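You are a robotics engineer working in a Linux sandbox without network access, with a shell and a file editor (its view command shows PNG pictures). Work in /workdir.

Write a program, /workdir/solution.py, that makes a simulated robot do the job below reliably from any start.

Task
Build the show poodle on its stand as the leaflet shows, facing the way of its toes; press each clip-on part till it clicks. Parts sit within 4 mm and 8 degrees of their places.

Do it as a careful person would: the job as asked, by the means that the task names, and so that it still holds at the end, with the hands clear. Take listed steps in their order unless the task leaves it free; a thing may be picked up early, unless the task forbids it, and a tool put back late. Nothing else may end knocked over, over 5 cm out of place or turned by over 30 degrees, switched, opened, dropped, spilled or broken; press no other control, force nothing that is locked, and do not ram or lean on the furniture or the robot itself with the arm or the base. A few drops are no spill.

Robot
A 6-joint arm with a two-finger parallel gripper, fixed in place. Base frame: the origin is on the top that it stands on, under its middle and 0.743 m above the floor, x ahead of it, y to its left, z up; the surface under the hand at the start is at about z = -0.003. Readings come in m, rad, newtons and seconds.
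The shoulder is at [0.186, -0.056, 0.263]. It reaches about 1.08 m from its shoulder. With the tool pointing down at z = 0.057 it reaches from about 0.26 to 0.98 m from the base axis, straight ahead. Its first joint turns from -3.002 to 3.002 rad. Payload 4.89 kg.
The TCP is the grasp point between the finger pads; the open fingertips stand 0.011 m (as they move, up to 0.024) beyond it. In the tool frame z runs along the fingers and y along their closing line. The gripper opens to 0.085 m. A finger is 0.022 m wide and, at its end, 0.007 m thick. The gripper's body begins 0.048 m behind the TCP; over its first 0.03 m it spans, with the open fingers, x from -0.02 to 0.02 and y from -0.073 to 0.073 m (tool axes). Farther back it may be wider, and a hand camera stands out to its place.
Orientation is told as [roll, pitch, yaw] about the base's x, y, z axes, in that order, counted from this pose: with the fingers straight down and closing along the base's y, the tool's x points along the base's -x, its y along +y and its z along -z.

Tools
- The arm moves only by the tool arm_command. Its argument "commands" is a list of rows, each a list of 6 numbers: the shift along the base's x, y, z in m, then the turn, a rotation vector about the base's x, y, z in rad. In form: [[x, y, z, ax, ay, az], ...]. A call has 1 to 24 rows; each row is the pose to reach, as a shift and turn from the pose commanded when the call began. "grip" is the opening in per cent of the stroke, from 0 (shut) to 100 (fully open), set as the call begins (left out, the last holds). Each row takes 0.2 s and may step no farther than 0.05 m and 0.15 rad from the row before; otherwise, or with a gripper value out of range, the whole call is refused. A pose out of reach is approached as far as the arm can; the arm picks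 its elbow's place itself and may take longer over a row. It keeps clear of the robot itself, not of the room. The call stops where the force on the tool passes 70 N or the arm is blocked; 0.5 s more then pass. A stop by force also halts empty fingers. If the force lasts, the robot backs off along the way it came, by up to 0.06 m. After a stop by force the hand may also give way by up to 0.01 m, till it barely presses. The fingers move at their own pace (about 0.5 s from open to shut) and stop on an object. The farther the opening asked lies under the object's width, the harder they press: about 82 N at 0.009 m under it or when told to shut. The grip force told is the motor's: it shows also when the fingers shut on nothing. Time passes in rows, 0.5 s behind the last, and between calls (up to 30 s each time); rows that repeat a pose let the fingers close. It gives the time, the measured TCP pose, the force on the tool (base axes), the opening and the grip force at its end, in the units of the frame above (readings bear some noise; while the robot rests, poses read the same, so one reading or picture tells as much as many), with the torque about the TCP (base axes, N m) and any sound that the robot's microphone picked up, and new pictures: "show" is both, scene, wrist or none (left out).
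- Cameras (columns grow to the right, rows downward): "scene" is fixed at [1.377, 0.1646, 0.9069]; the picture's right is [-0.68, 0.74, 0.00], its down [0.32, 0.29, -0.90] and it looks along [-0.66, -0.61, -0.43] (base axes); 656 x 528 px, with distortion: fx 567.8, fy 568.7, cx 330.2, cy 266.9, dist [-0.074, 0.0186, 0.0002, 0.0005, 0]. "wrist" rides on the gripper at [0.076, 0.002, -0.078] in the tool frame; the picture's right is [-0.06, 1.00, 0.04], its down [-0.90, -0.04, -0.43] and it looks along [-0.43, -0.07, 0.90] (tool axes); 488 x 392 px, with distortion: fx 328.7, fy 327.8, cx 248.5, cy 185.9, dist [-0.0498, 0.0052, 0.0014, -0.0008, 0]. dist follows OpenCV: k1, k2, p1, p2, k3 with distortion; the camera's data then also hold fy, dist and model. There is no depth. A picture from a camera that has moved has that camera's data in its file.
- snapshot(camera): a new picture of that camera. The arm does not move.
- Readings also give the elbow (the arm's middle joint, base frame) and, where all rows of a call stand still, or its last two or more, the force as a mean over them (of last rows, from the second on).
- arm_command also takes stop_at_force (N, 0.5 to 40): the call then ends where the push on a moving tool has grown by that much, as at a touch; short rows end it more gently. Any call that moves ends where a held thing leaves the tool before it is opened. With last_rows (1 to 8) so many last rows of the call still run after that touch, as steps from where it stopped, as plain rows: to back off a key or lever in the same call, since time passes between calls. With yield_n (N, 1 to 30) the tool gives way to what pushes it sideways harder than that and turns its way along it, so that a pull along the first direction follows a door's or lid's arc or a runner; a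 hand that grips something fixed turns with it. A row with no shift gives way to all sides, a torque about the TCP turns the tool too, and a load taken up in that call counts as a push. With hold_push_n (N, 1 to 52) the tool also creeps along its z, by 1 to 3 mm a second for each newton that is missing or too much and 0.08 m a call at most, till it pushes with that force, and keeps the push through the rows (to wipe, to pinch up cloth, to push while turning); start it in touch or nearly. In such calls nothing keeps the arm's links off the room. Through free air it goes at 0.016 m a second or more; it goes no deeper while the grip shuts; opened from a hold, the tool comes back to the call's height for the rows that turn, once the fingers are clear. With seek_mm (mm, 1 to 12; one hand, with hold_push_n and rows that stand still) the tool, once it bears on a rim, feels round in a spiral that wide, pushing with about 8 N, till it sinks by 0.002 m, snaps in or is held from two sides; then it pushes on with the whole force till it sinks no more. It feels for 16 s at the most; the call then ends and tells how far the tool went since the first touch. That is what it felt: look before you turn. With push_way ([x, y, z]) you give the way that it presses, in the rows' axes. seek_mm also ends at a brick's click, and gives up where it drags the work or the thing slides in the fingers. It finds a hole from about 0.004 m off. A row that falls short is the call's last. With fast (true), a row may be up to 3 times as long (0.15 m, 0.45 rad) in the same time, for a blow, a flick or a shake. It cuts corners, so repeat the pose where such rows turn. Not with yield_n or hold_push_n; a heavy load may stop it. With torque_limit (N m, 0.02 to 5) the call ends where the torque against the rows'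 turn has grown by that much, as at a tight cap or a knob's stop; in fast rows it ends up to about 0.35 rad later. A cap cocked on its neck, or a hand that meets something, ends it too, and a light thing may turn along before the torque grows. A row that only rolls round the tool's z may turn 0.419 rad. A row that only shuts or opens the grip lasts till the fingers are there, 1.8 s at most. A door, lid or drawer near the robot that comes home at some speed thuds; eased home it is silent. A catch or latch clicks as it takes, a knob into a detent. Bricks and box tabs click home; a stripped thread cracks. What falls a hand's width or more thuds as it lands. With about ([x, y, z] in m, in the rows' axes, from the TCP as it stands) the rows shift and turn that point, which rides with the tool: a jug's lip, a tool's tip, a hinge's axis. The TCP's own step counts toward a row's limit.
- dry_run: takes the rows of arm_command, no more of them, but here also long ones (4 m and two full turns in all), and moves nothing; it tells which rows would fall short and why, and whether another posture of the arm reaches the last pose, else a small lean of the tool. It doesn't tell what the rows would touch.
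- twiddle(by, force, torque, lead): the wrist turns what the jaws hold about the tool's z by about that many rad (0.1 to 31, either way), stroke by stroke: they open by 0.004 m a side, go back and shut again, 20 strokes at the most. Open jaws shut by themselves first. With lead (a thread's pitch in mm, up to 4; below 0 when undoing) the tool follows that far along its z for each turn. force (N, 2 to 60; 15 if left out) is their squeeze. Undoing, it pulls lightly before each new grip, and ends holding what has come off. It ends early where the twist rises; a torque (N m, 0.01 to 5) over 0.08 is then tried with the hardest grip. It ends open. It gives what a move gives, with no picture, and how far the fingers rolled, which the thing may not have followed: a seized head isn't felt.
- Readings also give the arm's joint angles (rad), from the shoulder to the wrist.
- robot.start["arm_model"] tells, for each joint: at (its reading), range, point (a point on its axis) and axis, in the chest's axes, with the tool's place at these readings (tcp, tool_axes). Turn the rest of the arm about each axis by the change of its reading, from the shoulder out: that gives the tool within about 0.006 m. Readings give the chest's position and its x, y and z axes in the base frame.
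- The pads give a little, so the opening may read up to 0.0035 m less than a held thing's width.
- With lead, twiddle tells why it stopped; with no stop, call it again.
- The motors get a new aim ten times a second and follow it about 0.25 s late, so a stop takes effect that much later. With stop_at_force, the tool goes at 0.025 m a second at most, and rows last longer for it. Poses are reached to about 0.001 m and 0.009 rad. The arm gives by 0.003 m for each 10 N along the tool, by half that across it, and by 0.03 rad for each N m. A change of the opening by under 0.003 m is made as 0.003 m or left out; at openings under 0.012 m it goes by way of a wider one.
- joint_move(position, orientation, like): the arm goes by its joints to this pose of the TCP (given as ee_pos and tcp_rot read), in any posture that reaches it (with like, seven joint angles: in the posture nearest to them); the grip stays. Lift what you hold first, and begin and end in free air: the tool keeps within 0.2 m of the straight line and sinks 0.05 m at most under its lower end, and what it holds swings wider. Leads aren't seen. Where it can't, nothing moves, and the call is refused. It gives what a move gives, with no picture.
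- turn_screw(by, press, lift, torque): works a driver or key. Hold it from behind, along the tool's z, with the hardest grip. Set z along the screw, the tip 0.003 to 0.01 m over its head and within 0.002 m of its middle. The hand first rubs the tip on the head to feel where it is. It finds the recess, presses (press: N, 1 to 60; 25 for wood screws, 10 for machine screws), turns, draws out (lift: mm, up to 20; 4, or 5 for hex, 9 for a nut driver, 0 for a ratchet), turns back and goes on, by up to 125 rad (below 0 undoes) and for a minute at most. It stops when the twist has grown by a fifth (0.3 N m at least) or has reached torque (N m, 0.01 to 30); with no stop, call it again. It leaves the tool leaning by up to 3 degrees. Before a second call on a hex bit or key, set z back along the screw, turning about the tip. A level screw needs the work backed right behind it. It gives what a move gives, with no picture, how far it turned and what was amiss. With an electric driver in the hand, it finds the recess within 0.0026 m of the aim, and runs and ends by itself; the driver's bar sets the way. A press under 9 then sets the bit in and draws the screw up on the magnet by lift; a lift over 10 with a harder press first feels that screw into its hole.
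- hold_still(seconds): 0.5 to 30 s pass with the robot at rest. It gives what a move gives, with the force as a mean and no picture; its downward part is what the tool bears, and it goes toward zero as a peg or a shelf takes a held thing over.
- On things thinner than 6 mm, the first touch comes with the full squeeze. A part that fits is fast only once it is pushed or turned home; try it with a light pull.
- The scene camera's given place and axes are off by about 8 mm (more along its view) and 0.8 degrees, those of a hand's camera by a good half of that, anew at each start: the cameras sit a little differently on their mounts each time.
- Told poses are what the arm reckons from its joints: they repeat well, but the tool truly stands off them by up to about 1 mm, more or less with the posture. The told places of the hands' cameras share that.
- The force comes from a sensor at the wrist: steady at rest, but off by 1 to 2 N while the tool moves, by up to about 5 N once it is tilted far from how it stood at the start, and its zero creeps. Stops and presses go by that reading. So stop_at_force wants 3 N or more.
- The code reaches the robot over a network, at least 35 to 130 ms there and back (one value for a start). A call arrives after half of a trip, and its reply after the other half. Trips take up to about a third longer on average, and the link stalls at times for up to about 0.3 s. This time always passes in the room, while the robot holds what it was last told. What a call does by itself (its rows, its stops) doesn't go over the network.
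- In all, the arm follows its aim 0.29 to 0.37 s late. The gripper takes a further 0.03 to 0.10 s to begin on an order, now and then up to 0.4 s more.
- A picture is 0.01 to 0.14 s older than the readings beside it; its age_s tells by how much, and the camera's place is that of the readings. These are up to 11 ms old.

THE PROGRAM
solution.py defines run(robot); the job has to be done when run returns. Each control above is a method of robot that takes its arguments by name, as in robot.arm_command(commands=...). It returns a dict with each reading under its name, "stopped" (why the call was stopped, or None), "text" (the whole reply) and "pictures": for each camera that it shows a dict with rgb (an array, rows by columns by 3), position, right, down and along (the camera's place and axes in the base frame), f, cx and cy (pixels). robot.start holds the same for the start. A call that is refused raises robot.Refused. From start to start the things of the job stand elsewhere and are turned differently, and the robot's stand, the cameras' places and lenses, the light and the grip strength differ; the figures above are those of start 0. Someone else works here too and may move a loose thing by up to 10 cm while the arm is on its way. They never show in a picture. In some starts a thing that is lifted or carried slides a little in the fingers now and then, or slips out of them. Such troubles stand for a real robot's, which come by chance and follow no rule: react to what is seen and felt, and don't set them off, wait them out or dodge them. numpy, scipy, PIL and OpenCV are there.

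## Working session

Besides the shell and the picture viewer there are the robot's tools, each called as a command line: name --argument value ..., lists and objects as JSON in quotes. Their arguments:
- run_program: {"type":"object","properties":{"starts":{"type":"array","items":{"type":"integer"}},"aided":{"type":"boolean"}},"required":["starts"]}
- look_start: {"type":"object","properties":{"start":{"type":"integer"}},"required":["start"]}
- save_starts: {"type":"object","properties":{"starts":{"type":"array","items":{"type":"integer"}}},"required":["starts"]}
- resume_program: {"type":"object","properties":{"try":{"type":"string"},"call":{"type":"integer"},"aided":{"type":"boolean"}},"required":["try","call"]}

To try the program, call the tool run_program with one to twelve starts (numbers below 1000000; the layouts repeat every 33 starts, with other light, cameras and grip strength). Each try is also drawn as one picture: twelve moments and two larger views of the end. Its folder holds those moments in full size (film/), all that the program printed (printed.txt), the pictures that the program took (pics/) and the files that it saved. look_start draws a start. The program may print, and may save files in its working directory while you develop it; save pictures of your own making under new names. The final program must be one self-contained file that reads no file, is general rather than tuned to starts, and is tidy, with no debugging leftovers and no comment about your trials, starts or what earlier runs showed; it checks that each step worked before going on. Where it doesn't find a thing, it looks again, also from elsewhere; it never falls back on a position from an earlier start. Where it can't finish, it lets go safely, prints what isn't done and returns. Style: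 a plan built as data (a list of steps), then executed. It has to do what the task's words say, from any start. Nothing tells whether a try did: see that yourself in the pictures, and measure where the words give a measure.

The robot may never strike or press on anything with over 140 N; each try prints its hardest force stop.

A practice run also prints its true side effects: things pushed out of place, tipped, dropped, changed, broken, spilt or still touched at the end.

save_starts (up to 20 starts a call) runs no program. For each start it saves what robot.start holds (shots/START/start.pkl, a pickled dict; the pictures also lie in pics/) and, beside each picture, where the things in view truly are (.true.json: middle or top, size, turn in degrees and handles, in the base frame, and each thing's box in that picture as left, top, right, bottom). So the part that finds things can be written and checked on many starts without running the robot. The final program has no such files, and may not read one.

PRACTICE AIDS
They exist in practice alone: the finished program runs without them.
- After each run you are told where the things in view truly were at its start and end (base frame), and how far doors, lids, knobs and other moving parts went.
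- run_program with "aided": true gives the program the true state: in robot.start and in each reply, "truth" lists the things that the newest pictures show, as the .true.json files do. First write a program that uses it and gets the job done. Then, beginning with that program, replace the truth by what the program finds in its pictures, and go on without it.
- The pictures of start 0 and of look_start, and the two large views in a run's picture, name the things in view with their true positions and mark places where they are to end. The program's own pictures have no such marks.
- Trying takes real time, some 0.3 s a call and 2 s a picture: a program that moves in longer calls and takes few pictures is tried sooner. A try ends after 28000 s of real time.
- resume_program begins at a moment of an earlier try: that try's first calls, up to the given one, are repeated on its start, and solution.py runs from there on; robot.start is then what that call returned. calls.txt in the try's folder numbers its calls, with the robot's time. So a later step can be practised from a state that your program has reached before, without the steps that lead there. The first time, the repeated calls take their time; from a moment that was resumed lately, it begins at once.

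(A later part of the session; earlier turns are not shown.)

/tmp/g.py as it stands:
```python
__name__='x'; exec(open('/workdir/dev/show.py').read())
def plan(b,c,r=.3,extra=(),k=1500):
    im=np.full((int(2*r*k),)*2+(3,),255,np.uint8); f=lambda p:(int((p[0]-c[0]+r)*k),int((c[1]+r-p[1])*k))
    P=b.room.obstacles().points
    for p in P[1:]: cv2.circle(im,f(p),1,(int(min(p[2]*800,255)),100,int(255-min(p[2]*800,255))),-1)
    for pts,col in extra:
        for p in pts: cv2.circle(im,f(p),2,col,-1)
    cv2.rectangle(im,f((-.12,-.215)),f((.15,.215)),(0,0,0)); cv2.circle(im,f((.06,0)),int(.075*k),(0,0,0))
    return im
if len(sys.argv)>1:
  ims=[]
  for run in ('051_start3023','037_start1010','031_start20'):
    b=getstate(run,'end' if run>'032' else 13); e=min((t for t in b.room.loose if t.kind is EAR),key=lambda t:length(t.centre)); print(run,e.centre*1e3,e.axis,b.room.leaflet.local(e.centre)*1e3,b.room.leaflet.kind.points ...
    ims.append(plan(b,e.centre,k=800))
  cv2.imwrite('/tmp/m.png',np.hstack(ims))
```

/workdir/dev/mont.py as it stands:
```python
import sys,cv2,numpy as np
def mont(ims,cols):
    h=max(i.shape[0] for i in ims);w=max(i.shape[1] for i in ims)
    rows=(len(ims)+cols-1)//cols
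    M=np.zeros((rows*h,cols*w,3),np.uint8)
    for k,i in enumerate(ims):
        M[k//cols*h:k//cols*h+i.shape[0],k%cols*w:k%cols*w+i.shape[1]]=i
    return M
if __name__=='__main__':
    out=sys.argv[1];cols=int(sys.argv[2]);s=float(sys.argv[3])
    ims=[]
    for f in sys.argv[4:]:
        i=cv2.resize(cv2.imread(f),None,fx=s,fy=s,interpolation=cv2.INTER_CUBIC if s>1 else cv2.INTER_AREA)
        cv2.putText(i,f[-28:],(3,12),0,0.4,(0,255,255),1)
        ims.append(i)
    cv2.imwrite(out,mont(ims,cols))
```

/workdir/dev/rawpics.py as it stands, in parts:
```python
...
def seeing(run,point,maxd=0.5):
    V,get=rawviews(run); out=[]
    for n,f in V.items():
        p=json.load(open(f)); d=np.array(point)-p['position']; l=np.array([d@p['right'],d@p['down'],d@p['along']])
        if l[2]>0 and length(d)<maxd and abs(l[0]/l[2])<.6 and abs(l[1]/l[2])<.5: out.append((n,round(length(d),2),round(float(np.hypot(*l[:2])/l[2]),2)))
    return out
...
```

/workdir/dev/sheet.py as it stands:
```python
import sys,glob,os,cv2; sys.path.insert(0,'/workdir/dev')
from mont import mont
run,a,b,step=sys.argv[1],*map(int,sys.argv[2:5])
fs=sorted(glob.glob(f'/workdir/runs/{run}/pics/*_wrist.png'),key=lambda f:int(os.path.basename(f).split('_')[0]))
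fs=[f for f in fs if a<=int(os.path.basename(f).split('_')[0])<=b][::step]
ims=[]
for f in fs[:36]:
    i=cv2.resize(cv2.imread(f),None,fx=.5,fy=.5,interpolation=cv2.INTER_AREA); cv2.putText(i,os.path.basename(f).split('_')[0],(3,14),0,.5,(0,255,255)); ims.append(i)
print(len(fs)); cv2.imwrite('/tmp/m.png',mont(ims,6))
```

```bash
cd /workdir && cat src/50_survey.py
```

```text
# ------------------------------------------------------------------------------------ looking

class Lookout:
    """Keeps the room's account of things true, by looking with the hand camera."""

    HEIGHT = 0.36  # the TCP stays above this till the things on the bench are known

    def __init__(self, arm, room):
        self.arm, self.room = arm, room

    def from_above(self, target, offset):
        """A picture of the target from high up, as near to this offset from it as the arm gets."""
        for share in np.linspace(0, 0.8, 9):
            place = target + offset - self.arm.linkage.base * [1, 1, 0]
            sight = (share * (place - 0.55 * unit(place)) - offset) * [1, 1, 0] - (self.HEIGHT + 0.08) * EZ
            tool = self.arm.eye_pose(target, length(sight), bearing(sight), angle_between(sight, -EZ))
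            if self.arm.travel(tool.shifted(EZ * max(self.HEIGHT - tool.p[2], 0)), STROKE):
                return [self.arm.picture()]
        return []

    def overviews(self):
        """Looks for the mats and tours them; gives their middles and the pictures each time a tour bears them out."""
        arm, scene = self.arm, Camera()
        views = [View(arm.robot.start["pictures"]["scene"], scene)]
        arm.rise(self.HEIGHT + 0.04)
        ahead = bearing(arm.pose.p)
        for swivel in (0, 0.6, -0.6, 1.2, -1.2, 0.3, -0.3):
            guessed = spot_mats(views)
            if guessed:
                views = self.tour(guessed, swivel / 4)
                middles = spot_mats(views)
                if middles and all(length(np.subtract(guessed, middle)).min() < 0.09 for middle in middles):
                    yield middles, views
            else:
                views += self.from_above(0.7 * heading(ahead + swivel), -0.3 * heading(ahead + swivel))
                views.append(View(arm.robot.snapshot(camera="scene")["pictures"]["scene"], scene))

    def tour(self, middles, swivel):
        near, far = middles
        middle, along = (near + far) / 2, unit(far - near)
        front = np.cross(EZ, along) * np.sign(np.cross(EZ, along) @ middle)
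        leaflet = middle - 0.22 * front
        stations = [(near, -0.2, 0.05), (near, -0.02, 0.22), (near, 0, -0.08), (near, 0.2, 0.03),
                    (leaflet - 0.06 * along, -0.06, 0.28), (leaflet, 0, 0.34), (leaflet + 0.06 * along, 0.06, 0.28),
                    (far, -0.2, 0.22), (far, -0.22, -0.02), (far, 0.03, -0.05), (far, 0.14, -0.28)]
        return [view for target, a, b in stations for view in self.from_above(target, turn(swivel * EZ) @ (a * along + b * front))]

    def survey(self, wanted):
        """Takes stock of the bench; looks again where that does not work out, or a part is lacking."""
        reason = "the mats with the parts were not found"
        for middles, views in self.overviews():
            try:
                self.take_stock(wanted, middles, views)
                break
            except Trouble as trouble:
                reason = trouble
                self.room.forget()
                self.arm.camera.correction = Pose()
        else:
            raise Lost(reason)
        for kind in (Counter(wanted) - Counter(thing.kind for thing in self.room.loose)).elements():
            with suppress(Trouble):
                self.find_any(kind)

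    def take_stock(self, wanted, middles, views):
        """Finds leaflet, stand, mats and the wanted parts, and calibrates the hand camera on them."""
        room = self.room
        balance_white(views, middles)
        room.leaflet = find_leaflet(views, room.bench)
        close = self.find_stand(views, (middles[0] + middles[1]) / 2)
        stand = room.built[0]
        room.bench, room.scale = stand.pose.p[2], stand.scale
        room.leaflet = find_leaflet(views, room.bench)
        for view in views + close:
            view.add_screen(room.leaflet)
        room.mats = [Mat(views, middle, room.bench) for middle in middles]
        self.find_parts(wanted, views + close, [Chart(mat.pose.p, 0.33, 2 * MM) for mat in room.mats])
        sure = [thing for thing in room.loose if likeness(thing, best_views(views, thing.centre), room.things) > 0.85]
        adjust([stand] + sure, views + close, ties(0.01, (1e-3, 1e-3, 0.1)), room.loose, (2.5, 2), calibrate=True)
        room.bench, room.scale = stand.pose.p[2], stand.scale
        room.mats = [Mat(views, middle, room.bench) for middle in middles]
        self.note_pegs(views + close, stand.centre, np.inf)

    def measure_leaflet(self):
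        """Finds the leaflet anew; where that fails, what was known of it stays."""
        room, leaflet = self.room, self.room.leaflet
        self.from_above(room.mats[0].pose.p, np.zeros(3))
        try:
            room.leaflet = None
            leaflet = find_leaflet(self.tour([mat.pose.p for mat in room.mats], 0), room.bench)
        finally:
            room.leaflet = leaflet

    def find_stand(self, views, middle):
        """Measures the stand from near by, and which way its toes point; gives the new pictures."""
        for _, stand in candidates(STAND, self.room, views, Chart(middle, 0.3, 2 * MM))[:4]:
            stand.pose = Pose(stand.pose.p, turn(EZ * bearing(stand.pose.R[:, 0])))
            self.room.built = [stand]
            close = self.arm.look(stand.centre, 0.29, 5, (0.15, 0.45, 0.7), subject=stand)
            adjust([stand], close, LEVEL, reaches=(16, 12, 8, 5, 3), calibrate=True)
            stand = max(stand, stand.at(stand.pose @ Pose(R=turn(np.pi * EZ))), key=lambda guess: agreement(guess, close))
            adjust([stand], close + views, LEVEL, reaches=(4, 2.5, 2), calibrate=True)
            if agreement(stand, close) > 0.7:
                self.room.built = [stand]
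                return close
            self.arm.camera.correction = Pose()
        raise Trouble("the stand was not found")

    def find_parts(self, wanted, views, charts):
        """Adds to the loose parts those of the wanted kinds that the views show on the charts."""
        room, wanted = self.room, list(wanted)
        for tries, least in ((3, 0.85), (10, 0.7)):
            guesses = [guess for chart in charts for kind in dict.fromkeys(wanted)
                       for guess in candidates(kind, room, views, chart, room.things, tries + 2 * wanted.count(kind))]
            for score, thing in best_first(guesses):
                if score > least and thing.kind in wanted and not any(clash(thing, other) for other in room.things):
                    wanted.remove(thing.kind)
                    room.loose.append(thing)

    def note_pegs(self, views, near, radius):
        """Renews what is known of the mats' pegs round a place; an upright part may hide one."""
        room = self.room
        hidden = [thing.pose.p for thing in room.loose if thing.axis[2] > 0.98 and radius == np.inf]
        feet = np.vstack([mat.pegs(views, room.things) for mat in room.mats] + hidden)
        shown = seen_values(views, room.pegs + Mat.PEG / 2 * EZ, lambda view: view.uncovered(room.things, 8))
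        kept = (length(room.pegs - near) > radius) | (np.nansum(shown, 0) < 2)
        room.pegs = np.vstack([room.pegs[kept], feet[length(feet - near) <= radius]])

    def search(self, kind, places):
        """Looks at one place after another till a further part of this kind turns up; gives what it found."""
        room, before = self.room, len(self.room.loose)
        for place in places:
            place = np.r_[place[:2], room.bench]
            views = self.arm.look(place, 0.33, 3, (0.2, 0.45, 0.7))
            if len(views) > 1:
                self.find_parts([kind], views, [Chart(place, 0.28, 2 * MM)])
            if len(room.loose) > before:
                break
        return room.loose[before:]

    def find_missing(self):
        """Looks round where parts have gone missing."""
        while self.room.missing:
            thing = self.room.missing.pop()
            self.search(thing.kind, [thing.centre])

    def find_any(self, kind):
        """Looks all over the bench for a part of this kind."""
        first, second = (mat.pose.p for mat in self.room.mats)
        aside = 0.35 * np.cross(EZ, second - first)
        places = [first + share * (second - first) + side * aside for side in (0, 1, -1) for share in (0, 0.5, 1, -0.4, 1.4)]
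        return self.search(kind, sorted(places, key=lambda place: length(place - self.arm.pose.p)))

    def identify(self, thing, views):
        """The ways in which a loose part may lie near its known place, as (likeness, thing), the best first."""
        room, kind, others = self.room, thing.kind, self.room.besides(thing)
        chart = Chart(thing.centre, kind.radius + 0.04, 1.5 * MM)
        kept = Thing(kind, thing.pose, room.scale)
        adjust([kept], views, ties(4 * MM, 0.1), others, (8, 5, 3, 2))
        guesses = [(likeness(kept, views, others), kept)]
        guesses += candidates(kind, room, views, chart, others, 2)
        guesses = best_first((score + 0.02 * (guess.axis[2] > 0.9), guess) for score, guess in guesses
                             if not any(clash(guess, other) for other in others))
        if guesses and kind.bead:
            score, best = guesses[0]
            unseen = [(score, turned_to(best, EZ, kind.grip * EZ))] if kind is POMPOM else guesses
            return best_first(by_its_bore(best, views, others)) or unseen
        return guesses

    def measure(self, thing):
        """Measures a loose part from near by; gives the pictures, or None if it is no longer there."""
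        room, kind, views = self.room, thing.kind, []
        for count in (2, 2 if kind.bead else 1):
            slants = (0.85, 1.05) if kind.bead and views else (0.35, 0.6, 0.85)
            views += self.arm.look(thing.centre, 0.14 + kind.radius, count, slants, views, thing)
            guesses = self.identify(thing, views) if len(views) > 1 else []
            score, best = guesses[0] if guesses else (0, None)
            rivals = [other + 0.06 for other, guess in guesses if guess.axis @ best.axis < 0.8 and not kind.reversible]
            if score > max([0.8] + rivals) and kind is not POMPOM:
                break
        if score < 0.6:
            room.lose(thing)
            return None
        thing.pose, thing.scale = best.pose, room.scale
        if kind.reversible and thing.axis[2] < 0:
            thing.nudge(np.zeros(3), np.pi * thing.pose.R[:, 0])
        self.note_pegs(views, thing.centre, kind.radius + 0.025)
        return views

    def measure_load(self, view):
        """Finds how the held part sits in the fingers; gives how far it has slid, or infinity if it can't be made out."""
        arm, tool, before = self.arm, self.arm.pose, self.arm.held
        thing, score = None, 0.25
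        swivel, roll = 0.1 if before.kind in (TOPKNOT, POMPOM) else 1.0, 0.05 if before.kind is BODY else 0.01
        stiffness = ties(np.array([3, 0.3, 3]) * MM, swivel * np.array([roll, 0.04, 0.01]), tool.R)
        lever = before.world(before.kind.grip * EZ) - before.centre
        stiffness[:3, 3:] = np.cross(lever, stiffness[:3, :3])
        slips = itertools.product((0, 5, 10, 15, -6), (0, 0.2, -0.2, 0.45, -0.45))
        for slide, pivot in sorted(slips, key=lambda slip: abs(slip[0]) + 30 * abs(slip[1])):
            guess = arm.held
            guess.nudge(slide * MM * unit(tool.R[:, 1] * tool.R[2, 1] - EZ), swivel * pivot * tool.R[:, 1])
            adjust([guess], [view], stiffness, reaches=(12, 10, 8, 5, 3, 2))
            if agreement(guess, [view]) > score + 0.1:
                thing, score = guess, agreement(guess, [view])
            if score > 0.7:
                break
        if thing is None:
            return np.inf
        # One picture hardly tells the range, so a change of it counts only along with a shift that shows.
        shift, sight = thing.centre - before.centre, unit(thing.centre - view.pose.p)
        limit = 1.5 * length(np.cross(shift, sight))
        thing.nudge(sight * (np.clip(shift @ sight, -limit, limit) - shift @ sight))
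        arm.load = thing.at(tool.inverse() @ thing.pose)
        return max(length(thing.centre - before.centre), length(thing.pose.p - before.pose.p))

    def measure_model(self, views, others=()):
        """Follows small shifts of the stand, and turns of the head; False if the stand is not where it was."""
        room = self.room
        model = Group(room.built)
        adjust([model], views, ties((3 * MM, 3 * MM, 0.01 * MM), (1e-5, 1e-5, 0.05)), others, (8, 5, 3, 2))
        if agreement(model, views, others) < 0.5:
            return False
        model.take_along()
        if room.head:
            head, rest = Group(room.head), [*others, *(thing for thing in room.built if thing not in room.head)]
            guesses = [head.at(head.pose @ Pose(R=turn(yaw * EZ))) for yaw in (0, 0.12, -0.12, 0.3, -0.3)]
            for guess in guesses:
                adjust([guess], views, ties((2 * MM, 2 * MM, 0.01 * MM), (1e-5, 1e-5, 0.1)), rest, (8, 5, 3, 2))
            head.pose = max(guesses, key=lambda guess: agreement(guess, views, rest)).pose
            if agreement(head, views, rest) > 0.55:
                head.take_along()
        return True

    def find_model(self):
        """Finds the stand again where it may have been moved."""
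        room, model = self.room, Group(self.room.built)
        views = self.arm.look(model.centre, 0.36, 4, (0.3, 0.6, 0.85))
        guesses = [model] + [model.at(Pose(np.r_[stand.pose.p[:2], room.bench], turn(EZ * bearing(stand.pose.R[:, 0]))))
                             for _, stand in candidates(STAND, room, views, Chart(model.pose.p, 0.3, 2 * MM))]
        for guess in guesses:
            adjust([guess], views, ties((0.01, 0.01, 0.01 * MM), (1e-5, 1e-5, 0.3)), reaches=(12, 8, 5, 3, 2))
        best = max(guesses, key=lambda guess: agreement(guess, views))
        if agreement(best, views) < 0.55:
            raise Lost("the stand was not found again")
        model.pose = best.pose
        model.take_along()

    def measure_seated(self, thing, step):
        """Measures a part that should be on the step's pin; False if it is not there."""
        views, guesses, others = [], [(0, thing)], self.room.besides(thing)
        for count in (2, 2):
            views += self.arm.look(thing.centre, 0.14 + thing.kind.radius, count, (0.6, 0.85, 1.1), views, thing)
            self.measure_model(views, [thing])
            for lift in np.arange(0, step.entry + 4, 4):
                guess = thing.at(self.room.seat(step).shifted(lift * MM * EZ))
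                adjust([guess], views, ties(4 * MM, (0.01, 0.01, 0.1)), others, (6, 4, 2.5, 2))
                guesses = best_first(guesses + [(likeness(guess, views, others), guess)])
                if guesses[0][0] > 0.7:
                    thing.pose = guess.pose
                    return True
        score, guess = guesses[0]
        thing.pose = guess.pose
        return score > 0.5
```

```bash
cd /workdir && cat /tmp/h.py; cat > /tmp/a.py <<'E'
exec(open('/tmp/h.py').read()); exec(open('/workdir/dev/rawpics.py').read())
print(seeing('058_start3050',[0.22,-0.727,0.003],0.7))
E
python3 /tmp/a.py; python3 dev/sheet.py 058_start3050 440 806 2
```

```text
__name__='x'; exec(open('/workdir/dev/show.py').read()); sys.argv=sys.argv[:1]; exec(open('/tmp/g.py').read())
def show(b,t):
    t0=time.time(); gs=list(itertools.islice(b.best_grasps(t),60)); ok=[g for g in gs[:5] if next(b.arm.routes(g.ready,g.opening),None)]
    print('  ',len(gs),len(ok),[(round(g.merit,1),g.stages,g.tool.R[:,2].round(2).tolist()) for g in gs[:2]],'%.0fs'%(time.time()-t0))
[(0, np.float64(0.42), 0.41), (1, np.float64(0.42), 0.41), (24, np.float64(0.58), 0.38), (28, np.float64(0.57), 0.27), (31, np.float64(0.52), 0.16), (35, np.float64(0.57), 0.5), (38, np.float64(0.48), 0.59), (45, np.float64(0.46), 0.52), (53, np.float64(0.57), 0.45), (60, np.float64(0.54), 0.61), (90, np.float64(0.44), 0.62), (93, np.float64(0.43), 0.65), (218, np.float64(0.51), 0.58), (303, np.float64(0.2), 0.64), (468, np.float64(0.21), 0.26), (473, np.float64(0.22), 0.23), (478, np.float64(0.19), 0.39), (487, np.float64(0.22), 0.22), (490, np.float64(0.22), 0.21), (494, np.float64(0.19), 0.3), (506, np.float64(0.23), 0.18), (509, np.float64(0.24), 0.26), (512, np.float64(0.18), 0.29), (522, np.float64(0.21), 0.14), (526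, np.float64(0.21), 0.16), (529, np.float64(0.21), 0.13), (532, np.float64(0.25), 0.09), (537, np.float64(0.29), 0.09), (543, np.float64(0.17), 0.29), (553, np.float64(0.2), 0.11), (558, np.float64(0.29), 0.1), (563, np.float64(0.14), 0.04), (574, np.float64(0.2), 0.09), (579, np.float64(0.3), 0.08), (582, np.float64(0.3), 0.08), (585, np.float64(0.32), 0.08), (589, np.float64(0.32), 0.08), (593, np.float64(0.34), 0.08), (643, np.float64(0.6), 0.59), (713, np.float64(0.28), 0.73), (719, np.float64(0.32), 0.24), (723, np.float64(0.35), 0.22), (726, np.float64(0.3), 0.23), (741, np.float64(0.45), 0.62), (757, np.float64(0.41), 0.59)]
40
```

View /tmp/m.png

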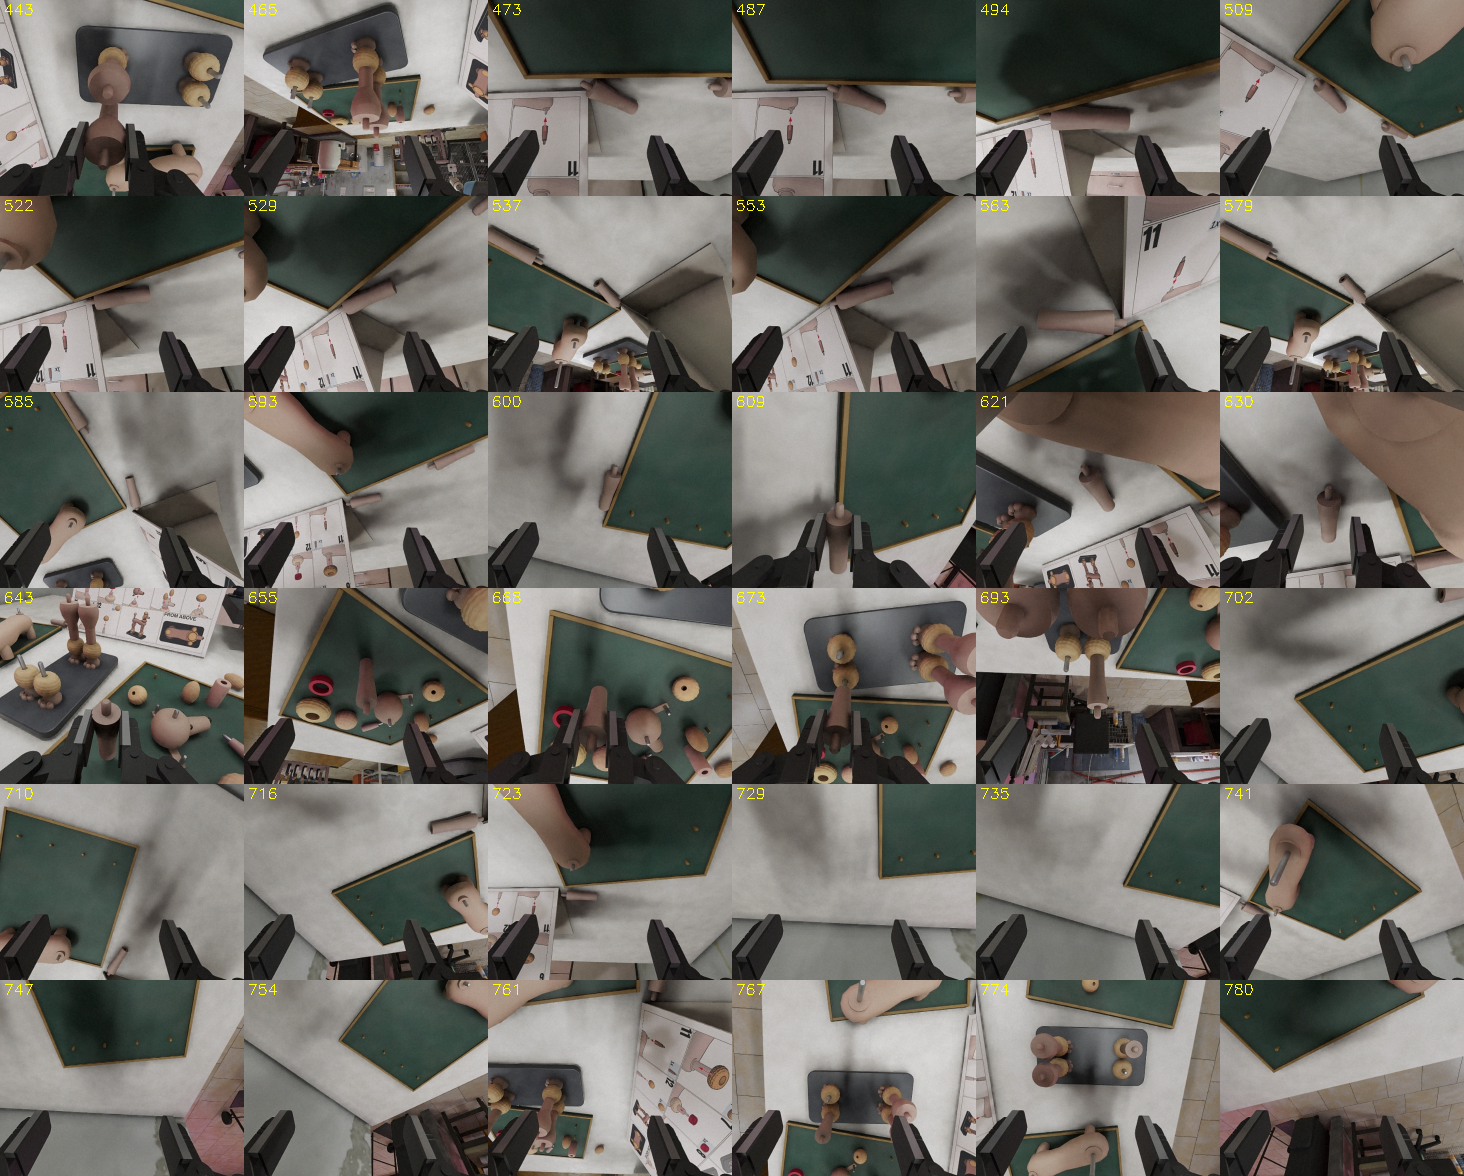

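save_starts --starts '[3050,3054]'

```text
shots/3050: start.pkl, pics/000_scene.true.json, pics/000_wrist.true.json
shots/3054: start.pkl, pics/000_scene.true.json, pics/000_wrist.true.json
```

```bash
cd /workdir && cat src/32_find.py src/44_room.py
```

```text
def seen_values(views, points, image_of):
    """For each view, its image's values at these points; NaN where it does not see them."""
    pixels = [view.project(points) for view in views]
    return np.array([np.where(view.sees(at), sample(image_of(view), at), np.nan) for view, at in zip(views, pixels)])


def ranked(values, share):
    """The value that this share of the seeing views lie under; 0 where fewer than two see."""
    count = np.isfinite(values).sum(0)
    rank = (share * count).astype(int).clip(0, len(values) - 1)
    return np.where(count >= 2, np.take_along_axis(np.sort(values, 0), rank[None], 0)[0], 0)


def solidity(views, points, doubters, palest):
    """How surely each point lies within something warmer in colour than `palest`; this share of the views may deny it."""
    warmth = seen_values(views, points, lambda view: view.warmth)
    return ranked(np.clip((warmth - palest) / 0.055, 0, 1), doubters).astype(np.float32)


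def balance_white(views, middles):
    """Takes the bench round the mats as the camera's white."""
    ring = np.array([middle + reach * heading(angle) for middle in middles for reach in (0.2, 0.23)
                     for angle in np.arange(0, 6.28, 0.05)])
    colours = np.vstack([sample(view.rgb, view.project(ring))[view.sees(view.project(ring))] for view in views]) + 1
    colours = colours[colours.sum(1) > np.percentile(colours.sum(1), 35)]
    views[0].camera.white = np.median(colours / colours.mean(1, keepdims=True), axis=0)
    for view in views:
        view.develop()


class Mat:
    """A felt mat with a raised rim."""

    FELT, RIM, RIM_WIDTH, PEG = 8.3 * MM, 12.5 * MM, 5 * MM, 12 * MM

    def __init__(self, views, middle, bench):
        chart = Chart(middle, 0.28, 1.5 * MM)
        cold = ranked(seen_values(views, chart.points(bench + self.RIM), lambda view: -view.warmth), 0.5)
        reach = length(chart.xy - middle[:2])
        felt = (cold > max(0.52 * np.percentile(cold[reach < 0.1], 70), 0.03)).astype(np.uint8)
        labels = ndimage.label(cv2.morphologyEx(felt, cv2.MORPH_OPEN, chart.disc(4 * MM)))[0]
        sizes = np.bincount(labels[reach < 0.16]) * chart.cell ** 2
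        if sizes[1:].sum() < 0.015:
            raise Trouble("a mat is not where it seemed to be")
        # Parts may cut the felt into patches; the stand's plate is of a less cold colour.
        tones = {label: np.median(cold[labels == label]) for label in np.flatnonzero(sizes >= 0.1 * sizes[1:].max()) if label}
        felt = np.isin(labels, [label for label, tone in tones.items() if tone > 0.72 * max(tones.values())])
        centre, sides, angle = cv2.minAreaRect(chart.xy[felt].astype(np.float32))
        self.pose = Pose([*centre, bench], turn(EZ * np.radians(angle)))
        self.half = np.array(sides) / 2

    def beyond(self, points):
        """How far the points lie outside the felt."""
        return (np.abs(self.pose.inverse()(points)[..., :2]) - self.half).max(-1)

    @cached_property
    def rim(self):
        points = Chart(self.pose.p, 0.25, 2 * MM).points(self.pose.p[2] + self.RIM)
        points = points[np.abs(self.beyond(points) - self.RIM_WIDTH / 2) <= self.RIM_WIDTH / 2]
        return np.vstack([points, points[::2] - 5 * MM * EZ])

    def pegs(self, views, things):
        """The feet of the small wooden pegs that stand on the felt."""
        chart = Chart(self.pose.p, 0.21, 1.2 * MM)
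        points = chart.points(self.pose.p[2] + self.FELT + self.PEG / 2)
        warmth = seen_values(views, points, lambda view: np.where(view.uncovered(things, 2), view.warmth, np.float32("nan")))
        inside = (self.beyond(points) < -7 * MM) & (np.isfinite(warmth).sum(0) >= 2)
        if not inside.any():
            return np.zeros((0, 3))
        warmth = ranked(warmth, 0.22)
        score = np.where(inside, warmth - 0.35 * np.median(warmth[inside]), -1)
        return np.reshape([points[cell] - self.PEG / 2 * EZ for cell in chart.peaks(score, 6 * MM, 0, 60)], (-1, 3))


def panel_end(views, foot, along, up):
    """How far along the leaflet the dark panel in its lower corner ends, or None if that does not show."""
    reaches = np.arange(165, 220) * MM
    strip = foot + reaches[:, None] * along + np.arange(30, 76, 3)[:, None, None] * MM * up
    light = ranked(seen_values(views, strip, lambda view: view.planes[..., 0]), 0.5) if views else np.zeros((1, 5))
    level = np.log(light.mean(0) + 5)
    rise = level[4:] - level[:-4]
    return reaches[rise.argmax() + 2] if light.all() and rise.max() > 0.3 else None


def find_leaflet(views, bench):
    """The leaflet on its easel, as a wedge, from the print that matches between pictures."""
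    sift, points = cv2.SIFT_create(contrastThreshold=0.02), []
    marks = [sift.detectAndCompute(cv2.normalize(view.planes[..., 0], None, 0, 255, cv2.NORM_MINMAX, cv2.CV_8U), view.clear)
             for view in views]
    for (one, (keys, codes)), (two, (other_keys, other_codes)) in itertools.combinations(zip(views, marks), 2):
        base = two.pose.p - one.pose.p
        if not 0.06 < length(base) < 0.35 or min(len(keys), len(other_keys)) < 10:
            continue
        for best, second in cv2.BFMatcher().knnMatch(codes, other_codes, k=2):
            if best.distance < 0.75 * second.distance:
                rays = np.c_[one.rays(keys[best.queryIdx].pt), -two.rays(other_keys[best.trainIdx].pt)]
                depths = np.linalg.lstsq(rays, base, rcond=None)[0]
                if length(rays @ depths - base) < 4 * MM and 0.1 < depths.min() and depths.max() < 0.8:
                    points.append(one.pose.p + depths[0] * rays[:, 0])
    points = np.array([point for point in points if 0.015 < point[2] - bench < 0.4])
    random, members = np.random.default_rng(0), []
    for _ in range(600 if len(points) > 30 else 0):
        a, b, c = points[random.choice(len(points), 3, replace=False)]
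        normal = unit(np.cross(b - a, c - a))
        close = points[(np.abs((points - a) @ normal) < 4 * MM) & (points[:, 2] > bench + 0.04)]
        if 0.1 < abs(normal[2]) < 0.8 and len(close) > len(members):
            members = close
    if len(members) < 30:
        raise Trouble("the leaflet was not found")
    middle = members.mean(0)
    normal = np.linalg.svd(members - middle, full_matrices=False)[2][2]
    normal *= np.sign(normal[2])
    along = unit(np.cross(EZ, normal))
    up = np.cross(normal, along)
    spread = np.sort((members - middle) @ along)[[2, -3]]
    half = max(213 + max(404 - np.ptp(spread) / MM, 0) / 2, np.ptp(spread) / MM / 2 + 8)
    foot = middle + along * spread.mean() - up * (middle[2] - bench) / up[2]
    end = panel_end([view for view in views if (view.pose.p - foot) @ normal > 0.15], foot, along, up)
    if end:
        foot, half = foot + (end - 189 * MM) * along, 212
    top = 310 * np.array([length(up[:2]), up[2]])
    section = np.vstack([np.linspace((-5, 0), top - (5, 0), 12), np.linspace((top[0] + 40, 0), top + (8, 0), 12)])
    wedge = Piece([(x, y, z) for x in np.linspace(-half, half, 16) for y, z in section], "steel")
    return Thing(Kind("leaflet", [wedge]), Pose(foot, np.c_[along, np.cross(EZ, along), EZ]))


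def rest_poses(kind, scale):
    """The kind's ways of lying on the level z = 0, each as a list of things turned about z."""
    ups = [(lean, 90) for lean in kind.leans] + [(lean, side * way) for lean, way in kind.tumbles for side in (1, -1)]
    for lean, way in ups:
        count = 1 if kind.jaws is None and lean % 180 == 0 else 24 if kind.radius < 0.06 else 48
        things = []
        for yaw in np.arange(count) * 360 / count:
            thing = Thing(kind, Pose(R=Rotation.from_euler("zxz", (90 - way, lean, yaw), degrees=True).as_matrix()), scale)
            thing.nudge(-np.r_[thing.centre[:2], thing.world(kind.points)[:, 2].min()])
            things.append(thing)
        yield things


def footprint(thing, chart):
    """A filter that answers to the thing's coloured outline, seen from above."""
    half = int((thing.kind.radius * thing.scale + 0.01) / chart.cell)
    mask = np.zeros((2 * half + 1,) * 2, np.uint8)
    for piece in thing.pieces:
        if piece.colour not in ("steel", "post", "plate"):
            corners = cv2.convexHull(((thing.world(piece.points)[:, :2] / chart.cell + half) * 16).astype(np.int32))
            cv2.fillConvexPoly(mask, corners, int(piece.colour != "bore" or piece.radius < 6 * MM), shift=4)
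    around = cv2.dilate(mask, chart.disc(7 * MM)) - cv2.dilate(mask, chart.disc(2 * MM))
    return (mask / mask.sum() - 0.7 * around / around.sum()).astype(np.float32)


def colour_match(thing, views, others):
    """How well the colours just inside the outline suit the thing (0 to 1)."""
    colours = []
    for view in views:
        points, normals, names = outline(thing, view, others)
        chosen = np.isin(names, ("pink", "yellow", "red"))
        colours.append(sample(view.planes, view.project(thing.world(points[chosen])) - 2 * normals[chosen]))
    light, warm, yellow = np.vstack(colours).T
    if len(light) < 12:
        return 0.0
    warmth, hue = warm / (light + 10), np.median(yellow) / max(np.median(warm), 1)
    ramp = {"pink": (0.45, 0.2), "yellow": (-0.08, 0.16), "red": (0.0, -0.2), "plate": (0.45, 0.2)}[thing.kind.colour]
    suits = np.clip((hue - ramp[0]) / (ramp[1] - ramp[0]), 0, 1)
    return np.mean(warmth > 0.04) * (0.78 + 0.22 * suits)


def likeness(thing, views, others=()):
    views = [view for view in views if thing.shows_in(view)]
    return agreement(thing, views, others) * colour_match(thing, views, others) if views else 0.0


def best_views(views, point, count=4):
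    seeing = [view for view in views if view.sees(view.project(point[None]))[0]]
    return sorted(seeing, key=lambda view: length(view.pose.p - point))[:count]


def fitted(thing, views, others, slack):
    """Fits a guess that may be off by `slack` to the nearest views; gives (likeness, thing)."""
    views = best_views(views, thing.centre)
    if len(views) < 2:
        return 0.0, thing
    reach = max(slack * views[0].focal[0] / length(views[0].pose.p - thing.centre), 3)
    adjust([thing], views, ties(4 * MM, 0.1), others, (reach, 0.7 * reach, 2.5, 2))
    return likeness(thing, views, others), thing


def turned_to(thing, axis, pivot):
    """The thing, turned about this point of its own to have this axis."""
    R = swing(thing.axis, axis) @ thing.pose.R
    return thing.at(Pose(thing.world(pivot) - R @ pivot * thing.scale, R))


def variations(thing):
    """Poses that a lying thing's may be mistaken for: tipped, swivelled, slid along, or end for end."""
    pivot = np.mean([piece.centre for piece in thing.pieces if piece.colour == thing.kind.colour], 0)
    for side in (1, -1):
        yield thing.at(thing.pose.shifted(side * 7 * MM * thing.axis))
        yield turned_to(thing, thing.axis + 0.25 * side * EZ, pivot)
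        for yaw in (0.2, np.pi - 0.1):
            yield turned_to(thing, turn(side * yaw * EZ) @ thing.axis, pivot)


def candidates(kind, room, views, chart, others=(), tries=5):
    """Fitted guesses of where things of this kind lie on the chart, beside the others, as (likeness, thing)."""
    main, ground, found = next(piece for piece in kind.pieces if piece.colour != "plate"), chart.points(0.0), []
    floor = room.bench if kind is STAND else room.floor(ground)
    palest = np.select([room.on_mat(ground, -2 * MM), room.on_mat(ground, Mat.RIM_WIDTH + MM)], [-0.01, np.inf], 0.04)
    remote = np.clip(3 * room.outside(ground) - 0.1, 0, 0.25) if room.mats else 0  # the bench may have ended there
    for things in rest_poses(kind, room.scale):
        points = chart.points(floor + things[0].world(main.centre)[2])
        solid = solidity(views, points, 0.5 if kind is STAND else 0.22, palest)
        for other in others:
            solid[solid > 0] *= ~other.contains(points[solid > 0], 2 * MM)
        scores = np.array([cv2.filter2D(solid, -1, footprint(thing, chart), borderType=cv2.BORDER_CONSTANT)
                           for thing in things])
        for cell in chart.peaks(scores.max(0) - remote, 0.008, 0.3, tries):
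            best = scores[(slice(None), *cell)].argmax()
            for index in {best, (best + len(things) // 2) % len(things)}:
                thing = things[index].at(things[index].pose.shifted(chart.points(floor)[cell]))
                found.append(fitted(thing, views, others, 6 * MM))
    for score, thing in best_first(found)[:3]:
        if 0.3 < score < 0.8 and kind.jaws:
            found.append(fitted(thing.at(thing.pose), views, others, 9 * MM))
        elif 0.45 < score < 0.9 and abs(thing.axis[2]) < 0.5 and not kind.jaws:
            found += [fitted(guess, views, others, 4 * MM) for guess in variations(thing)]
    return best_first(found)


def dark_spot(thing, view, others):
    """The pixel of a dark hole that the picture shows within the thing's outline, or None."""
    nearer = [other for other in others if length(other.centre - view.pose.p) < length(thing.centre - view.pose.p)]
    inside = (1 - view.uncovered([thing])) & view.uncovered(nearer, 2) & cv2.erode(view.clear, None, iterations=3)
    size = 2 * int(4.5 * MM * view.focal[0] / length(view.pose.p - thing.centre)) + 1
    light = view.planes[..., 0] * inside
    filled = cv2.morphologyEx(light, cv2.MORPH_CLOSE, cv2.getStructuringElement(cv2.MORPH_ELLIPSE, (size, size)))
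    depth = (filled - light) / (filled + 10) * cv2.erode(inside, None, iterations=2)
    if depth.max() < 0.3:
        return None
    labels = ndimage.label(depth > depth.max() / 2)[0]
    return np.argwhere(labels == labels.flat[depth.argmax()]).mean(0)[::-1]


def by_its_bore(thing, views, others):
    """Guesses for a bead, as (likeness, thing), that have its bore where the pictures show it; none if they don't."""
    pivot = thing.kind.grip * EZ
    middle, ways = thing.world(pivot), []
    for view in views:
        pixel = dark_spot(thing, view, others)
        if pixel is not None:
            ray = view.rays(pixel)
            aside = np.cross(ray, np.cross(view.pose.p - middle, ray))
            ways.append(ray * np.sqrt(max(length(middle - thing.pose.p) ** 2 - aside @ aside, 0)) - aside)
    if not ways:
        return []
    guesses = [turned_to(thing, axis, pivot) for axis in (sum(ways), thing.axis * np.sign(sum(ways) @ thing.axis))]
    for guess in guesses:
        adjust([guess], views, ties(4 * MM, 0.2), others, (8, 5, 3, 2))
    return [(likeness(guess, views, others), guess) for guess in guesses]


def clash(a, b):
    """Whether two things claim the same room."""
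    if length(a.centre - b.centre) > a.kind.radius + b.kind.radius:
        return False
    return max(a.contains(b.cloud, 1 * MM).mean(), b.contains(a.cloud, 1 * MM).mean()) > 0.15


class Room:
    """What is known of the bench and the things on it."""

    def __init__(self):
        self.forget()

    def forget(self):
        self.bench, self.scale = 0.0, 1.0
        self.mats, self.leaflet = [], None
        self.built, self.loose, self.missing = [], [], []
        self.pegs = np.zeros((0, 3))

    @property
    def things(self):
        return self.built + self.loose

    @property
    def head(self):
        """The built head and what rides on it; it can swivel on the neck."""
        return [thing for thing in self.built if thing.kind in (HEAD, EAR, TOPKNOT)]

    def besides(self, thing):
        return [other for other in self.things if other is not thing]

    def seat(self, step):
        """Where the step's part belongs."""
        carrier = next(thing for thing in self.built if thing.kind is step.carrier)
        return Pose(carrier.world(np.array(step.seat) * MM), carrier.pose.R)

    def lose(self, thing):
        """Notes that a loose part is not where it was thought to be."""
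        self.loose.remove(thing)
        self.missing.append(thing)

    def on_mat(self, points, margin):
        found = np.zeros(np.shape(points)[:-1], bool)
        for mat in self.mats:
            found |= mat.beyond(points) < margin
        return found

    def floor(self, points):
        height = Mat.FELT * self.on_mat(points, Mat.RIM_WIDTH)
        if self.built:
            plate = STAND.pieces[0].points.max(0)
            on_plate = np.all(np.abs(self.built[0].local(points)[..., :2]) < plate[:2], -1)
            height = np.where(on_plate, plate[2] * self.scale, height)
        return self.bench + height

    def obstacles(self, without=None):
        solid = [thing.cloud for thing in self.things + [self.leaflet] if thing not in (None, without)]
        solid += [self.pegs + 2 * MM * heading(angle) + share * Mat.PEG * EZ
                  for angle in np.arange(4) * np.pi / 2 for share in (0.5, 1)]
        return Obstacles(np.vstack([BASE_PLATE.cloud] + [mat.rim for mat in self.mats] + solid), self.floor)

    def outside(self, points, stretch=0.0):
        """How far the points lie outside the part of the bench that the mats span, with `stretch` added at its ends."""
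        corners = [mat.pose(np.c_[mat.half * [(1, 1), (1, -1), (-1, 1), (-1, -1)], np.zeros(4)])
                   + stretch * unit(mat.pose.p - other.pose.p) for mat, other in itertools.permutations(self.mats)]
        hull = ConvexHull(np.vstack(corners)[:, :2]).equations
        return (points[..., :2] @ hull[:, :2].T + hull[:, 2]).max(-1)

    def handicap(self, points, base):
        """How awkward places are for the arm: beside tall things, or very near or far."""
        solid = self.obstacles().points
        elbowroom = cKDTree(solid[solid[:, 2] > self.bench + 0.07, :2]).query(points[..., :2], distance_upper_bound=0.14)[0]
        reach = length((points - base)[..., :2])
        return 0.2 * np.maximum(0.14 - elbowroom, 0) + 0.3 * np.maximum(np.abs(reach - 0.58) - 0.17, 0)

    def escapes(self, thing, base):
        """Level shifts that bring a hemmed-in thing into the open, the best first."""
        tree, found = self.obstacles(thing).tree, []
        for angle in np.arange(36) * np.pi / 18:
            shifts = np.arange(0, 0.13, 0.004)[:, None] * heading(angle)
            places = thing.centre + shifts
            space, outside = np.minimum(tree.query(places)[0], thing.kind.radius + 0.015), self.outside(places)
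            passable = (np.minimum.accumulate(space) > 0.7 * space[0]) & (outside < max(outside[0], -0.03) + 0.01)
            score = space - self.handicap(places, base) - 0.06 * length(shifts)
            gain = passable * (score - score[0])
            found.append((gain.max(), shifts[gain.argmax()]))
        return [shift for gain, shift in best_first(found) if gain > 2 * MM]

    def free_places(self, thing, near, base):
        """For a thing that rests at the origin: its poses at each clear spot within easy reach, the best spot first."""
        chart = Chart(np.mean([mat.pose.p for mat in self.mats], 0), 0.62, 5 * MM)
        points, solid = chart.points(self.floor(chart.points(0.0))), self.obstacles().points
        space = cKDTree(solid[solid[:, 2] > self.bench, :2]).query(chart.xy, distance_upper_bound=0.05)[0]
        outside = self.outside(points, 0.12 if thing.kind.jaws else 0)
        space = np.where((outside < 0.04) & (length(chart.xy - base[:2]) > 0.2), np.minimum(space, 0.05), 0)
        turned = [thing.at(Pose(R=turn(yaw * EZ)) @ thing.pose) for yaw in np.arange(16) * np.pi / 8]
        spares = np.array([cv2.erode(space, chart.shadow(one)) for one in turned])
        score = ((spares.mean(0) + spares.max(0)) / 2 + 1.5 * (points[..., 2] - self.bench) - 0.04 * length(points - near)
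                 - self.handicap(points, base))
        score[(outside > -0.025) | (spares.max(0) < 0.008)] = -1
        return [[one.pose.shifted(points[cell]) for one, spare in zip(turned, spares) if spare[cell] >= 0.008]
                for cell in chart.peaks(score, 0.03, -0.5, 8)]


class Obstacles:
    """Measures how far the arm and what it carries stay from a cloud of points and the floor."""

    MARGINS = MM * np.array([1, 1.5, 3, 4, 5, 7, 7, 8])
    CORNERS = np.array(list(itertools.product((0, 1), repeat=3)))

    def __init__(self, points, floor):
        self.points, self.floor = np.vstack([(0, 0, -9), points[points[:, 2].argsort()]]), floor
        self.tree, self.heights, self.squares = cKDTree(self.points), self.points[:, 2].copy(), length(self.points) ** 2

    @classmethod
    def to_points(cls, tool, gap, points):
        local = tool.R.T @ points.T - (tool.p @ tool.R)[:, None]
        local[1] = np.abs(local[1])
        return min(np.maximum(low - local, local - high).max(0).min(initial=1) - margin
                   for (low, high), margin in zip(hand_boxes(gap)[..., None], cls.MARGINS))

    @classmethod
    def above(cls, tool, gap, floor):
        """The hand's spare height over a floor, for the pads and for the rest."""
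        corners = hand_boxes(gap)[:, cls.CORNERS, np.arange(3)]
        corners = tool(np.concatenate([corners, corners * [1, -1, 1]], 1))
        heights = (corners[..., 2] - floor(corners)).min(1)
        return heights[0] - 0.3 * MM, (heights - cls.MARGINS)[1:].min()

    def to_hand(self, tool, gap):
        middle = tool((0.02, 0, -0.06))
        near = self.squares - self.points @ (2 * middle) < 0.14 ** 2 - middle @ middle
        return self.to_points(tool, gap, self.points.compress(near, 0))

    def to_links(self, links):
        spare = []
        for link in links:
            lowest = min(link[0][2], link[1][2]) - link[2]
            spare += [to_link(self.points[np.searchsorted(self.heights, lowest - 0.03):], link), lowest - 0.025]
        return min(spare) - 6 * MM

    def to_load(self, thing):
        points = thing.world(thing.kind.cloud[::3])
        return min(self.tree.query(points, distance_upper_bound=0.04)[0].min(), (points[:, 2] - self.floor(points)).min())
```

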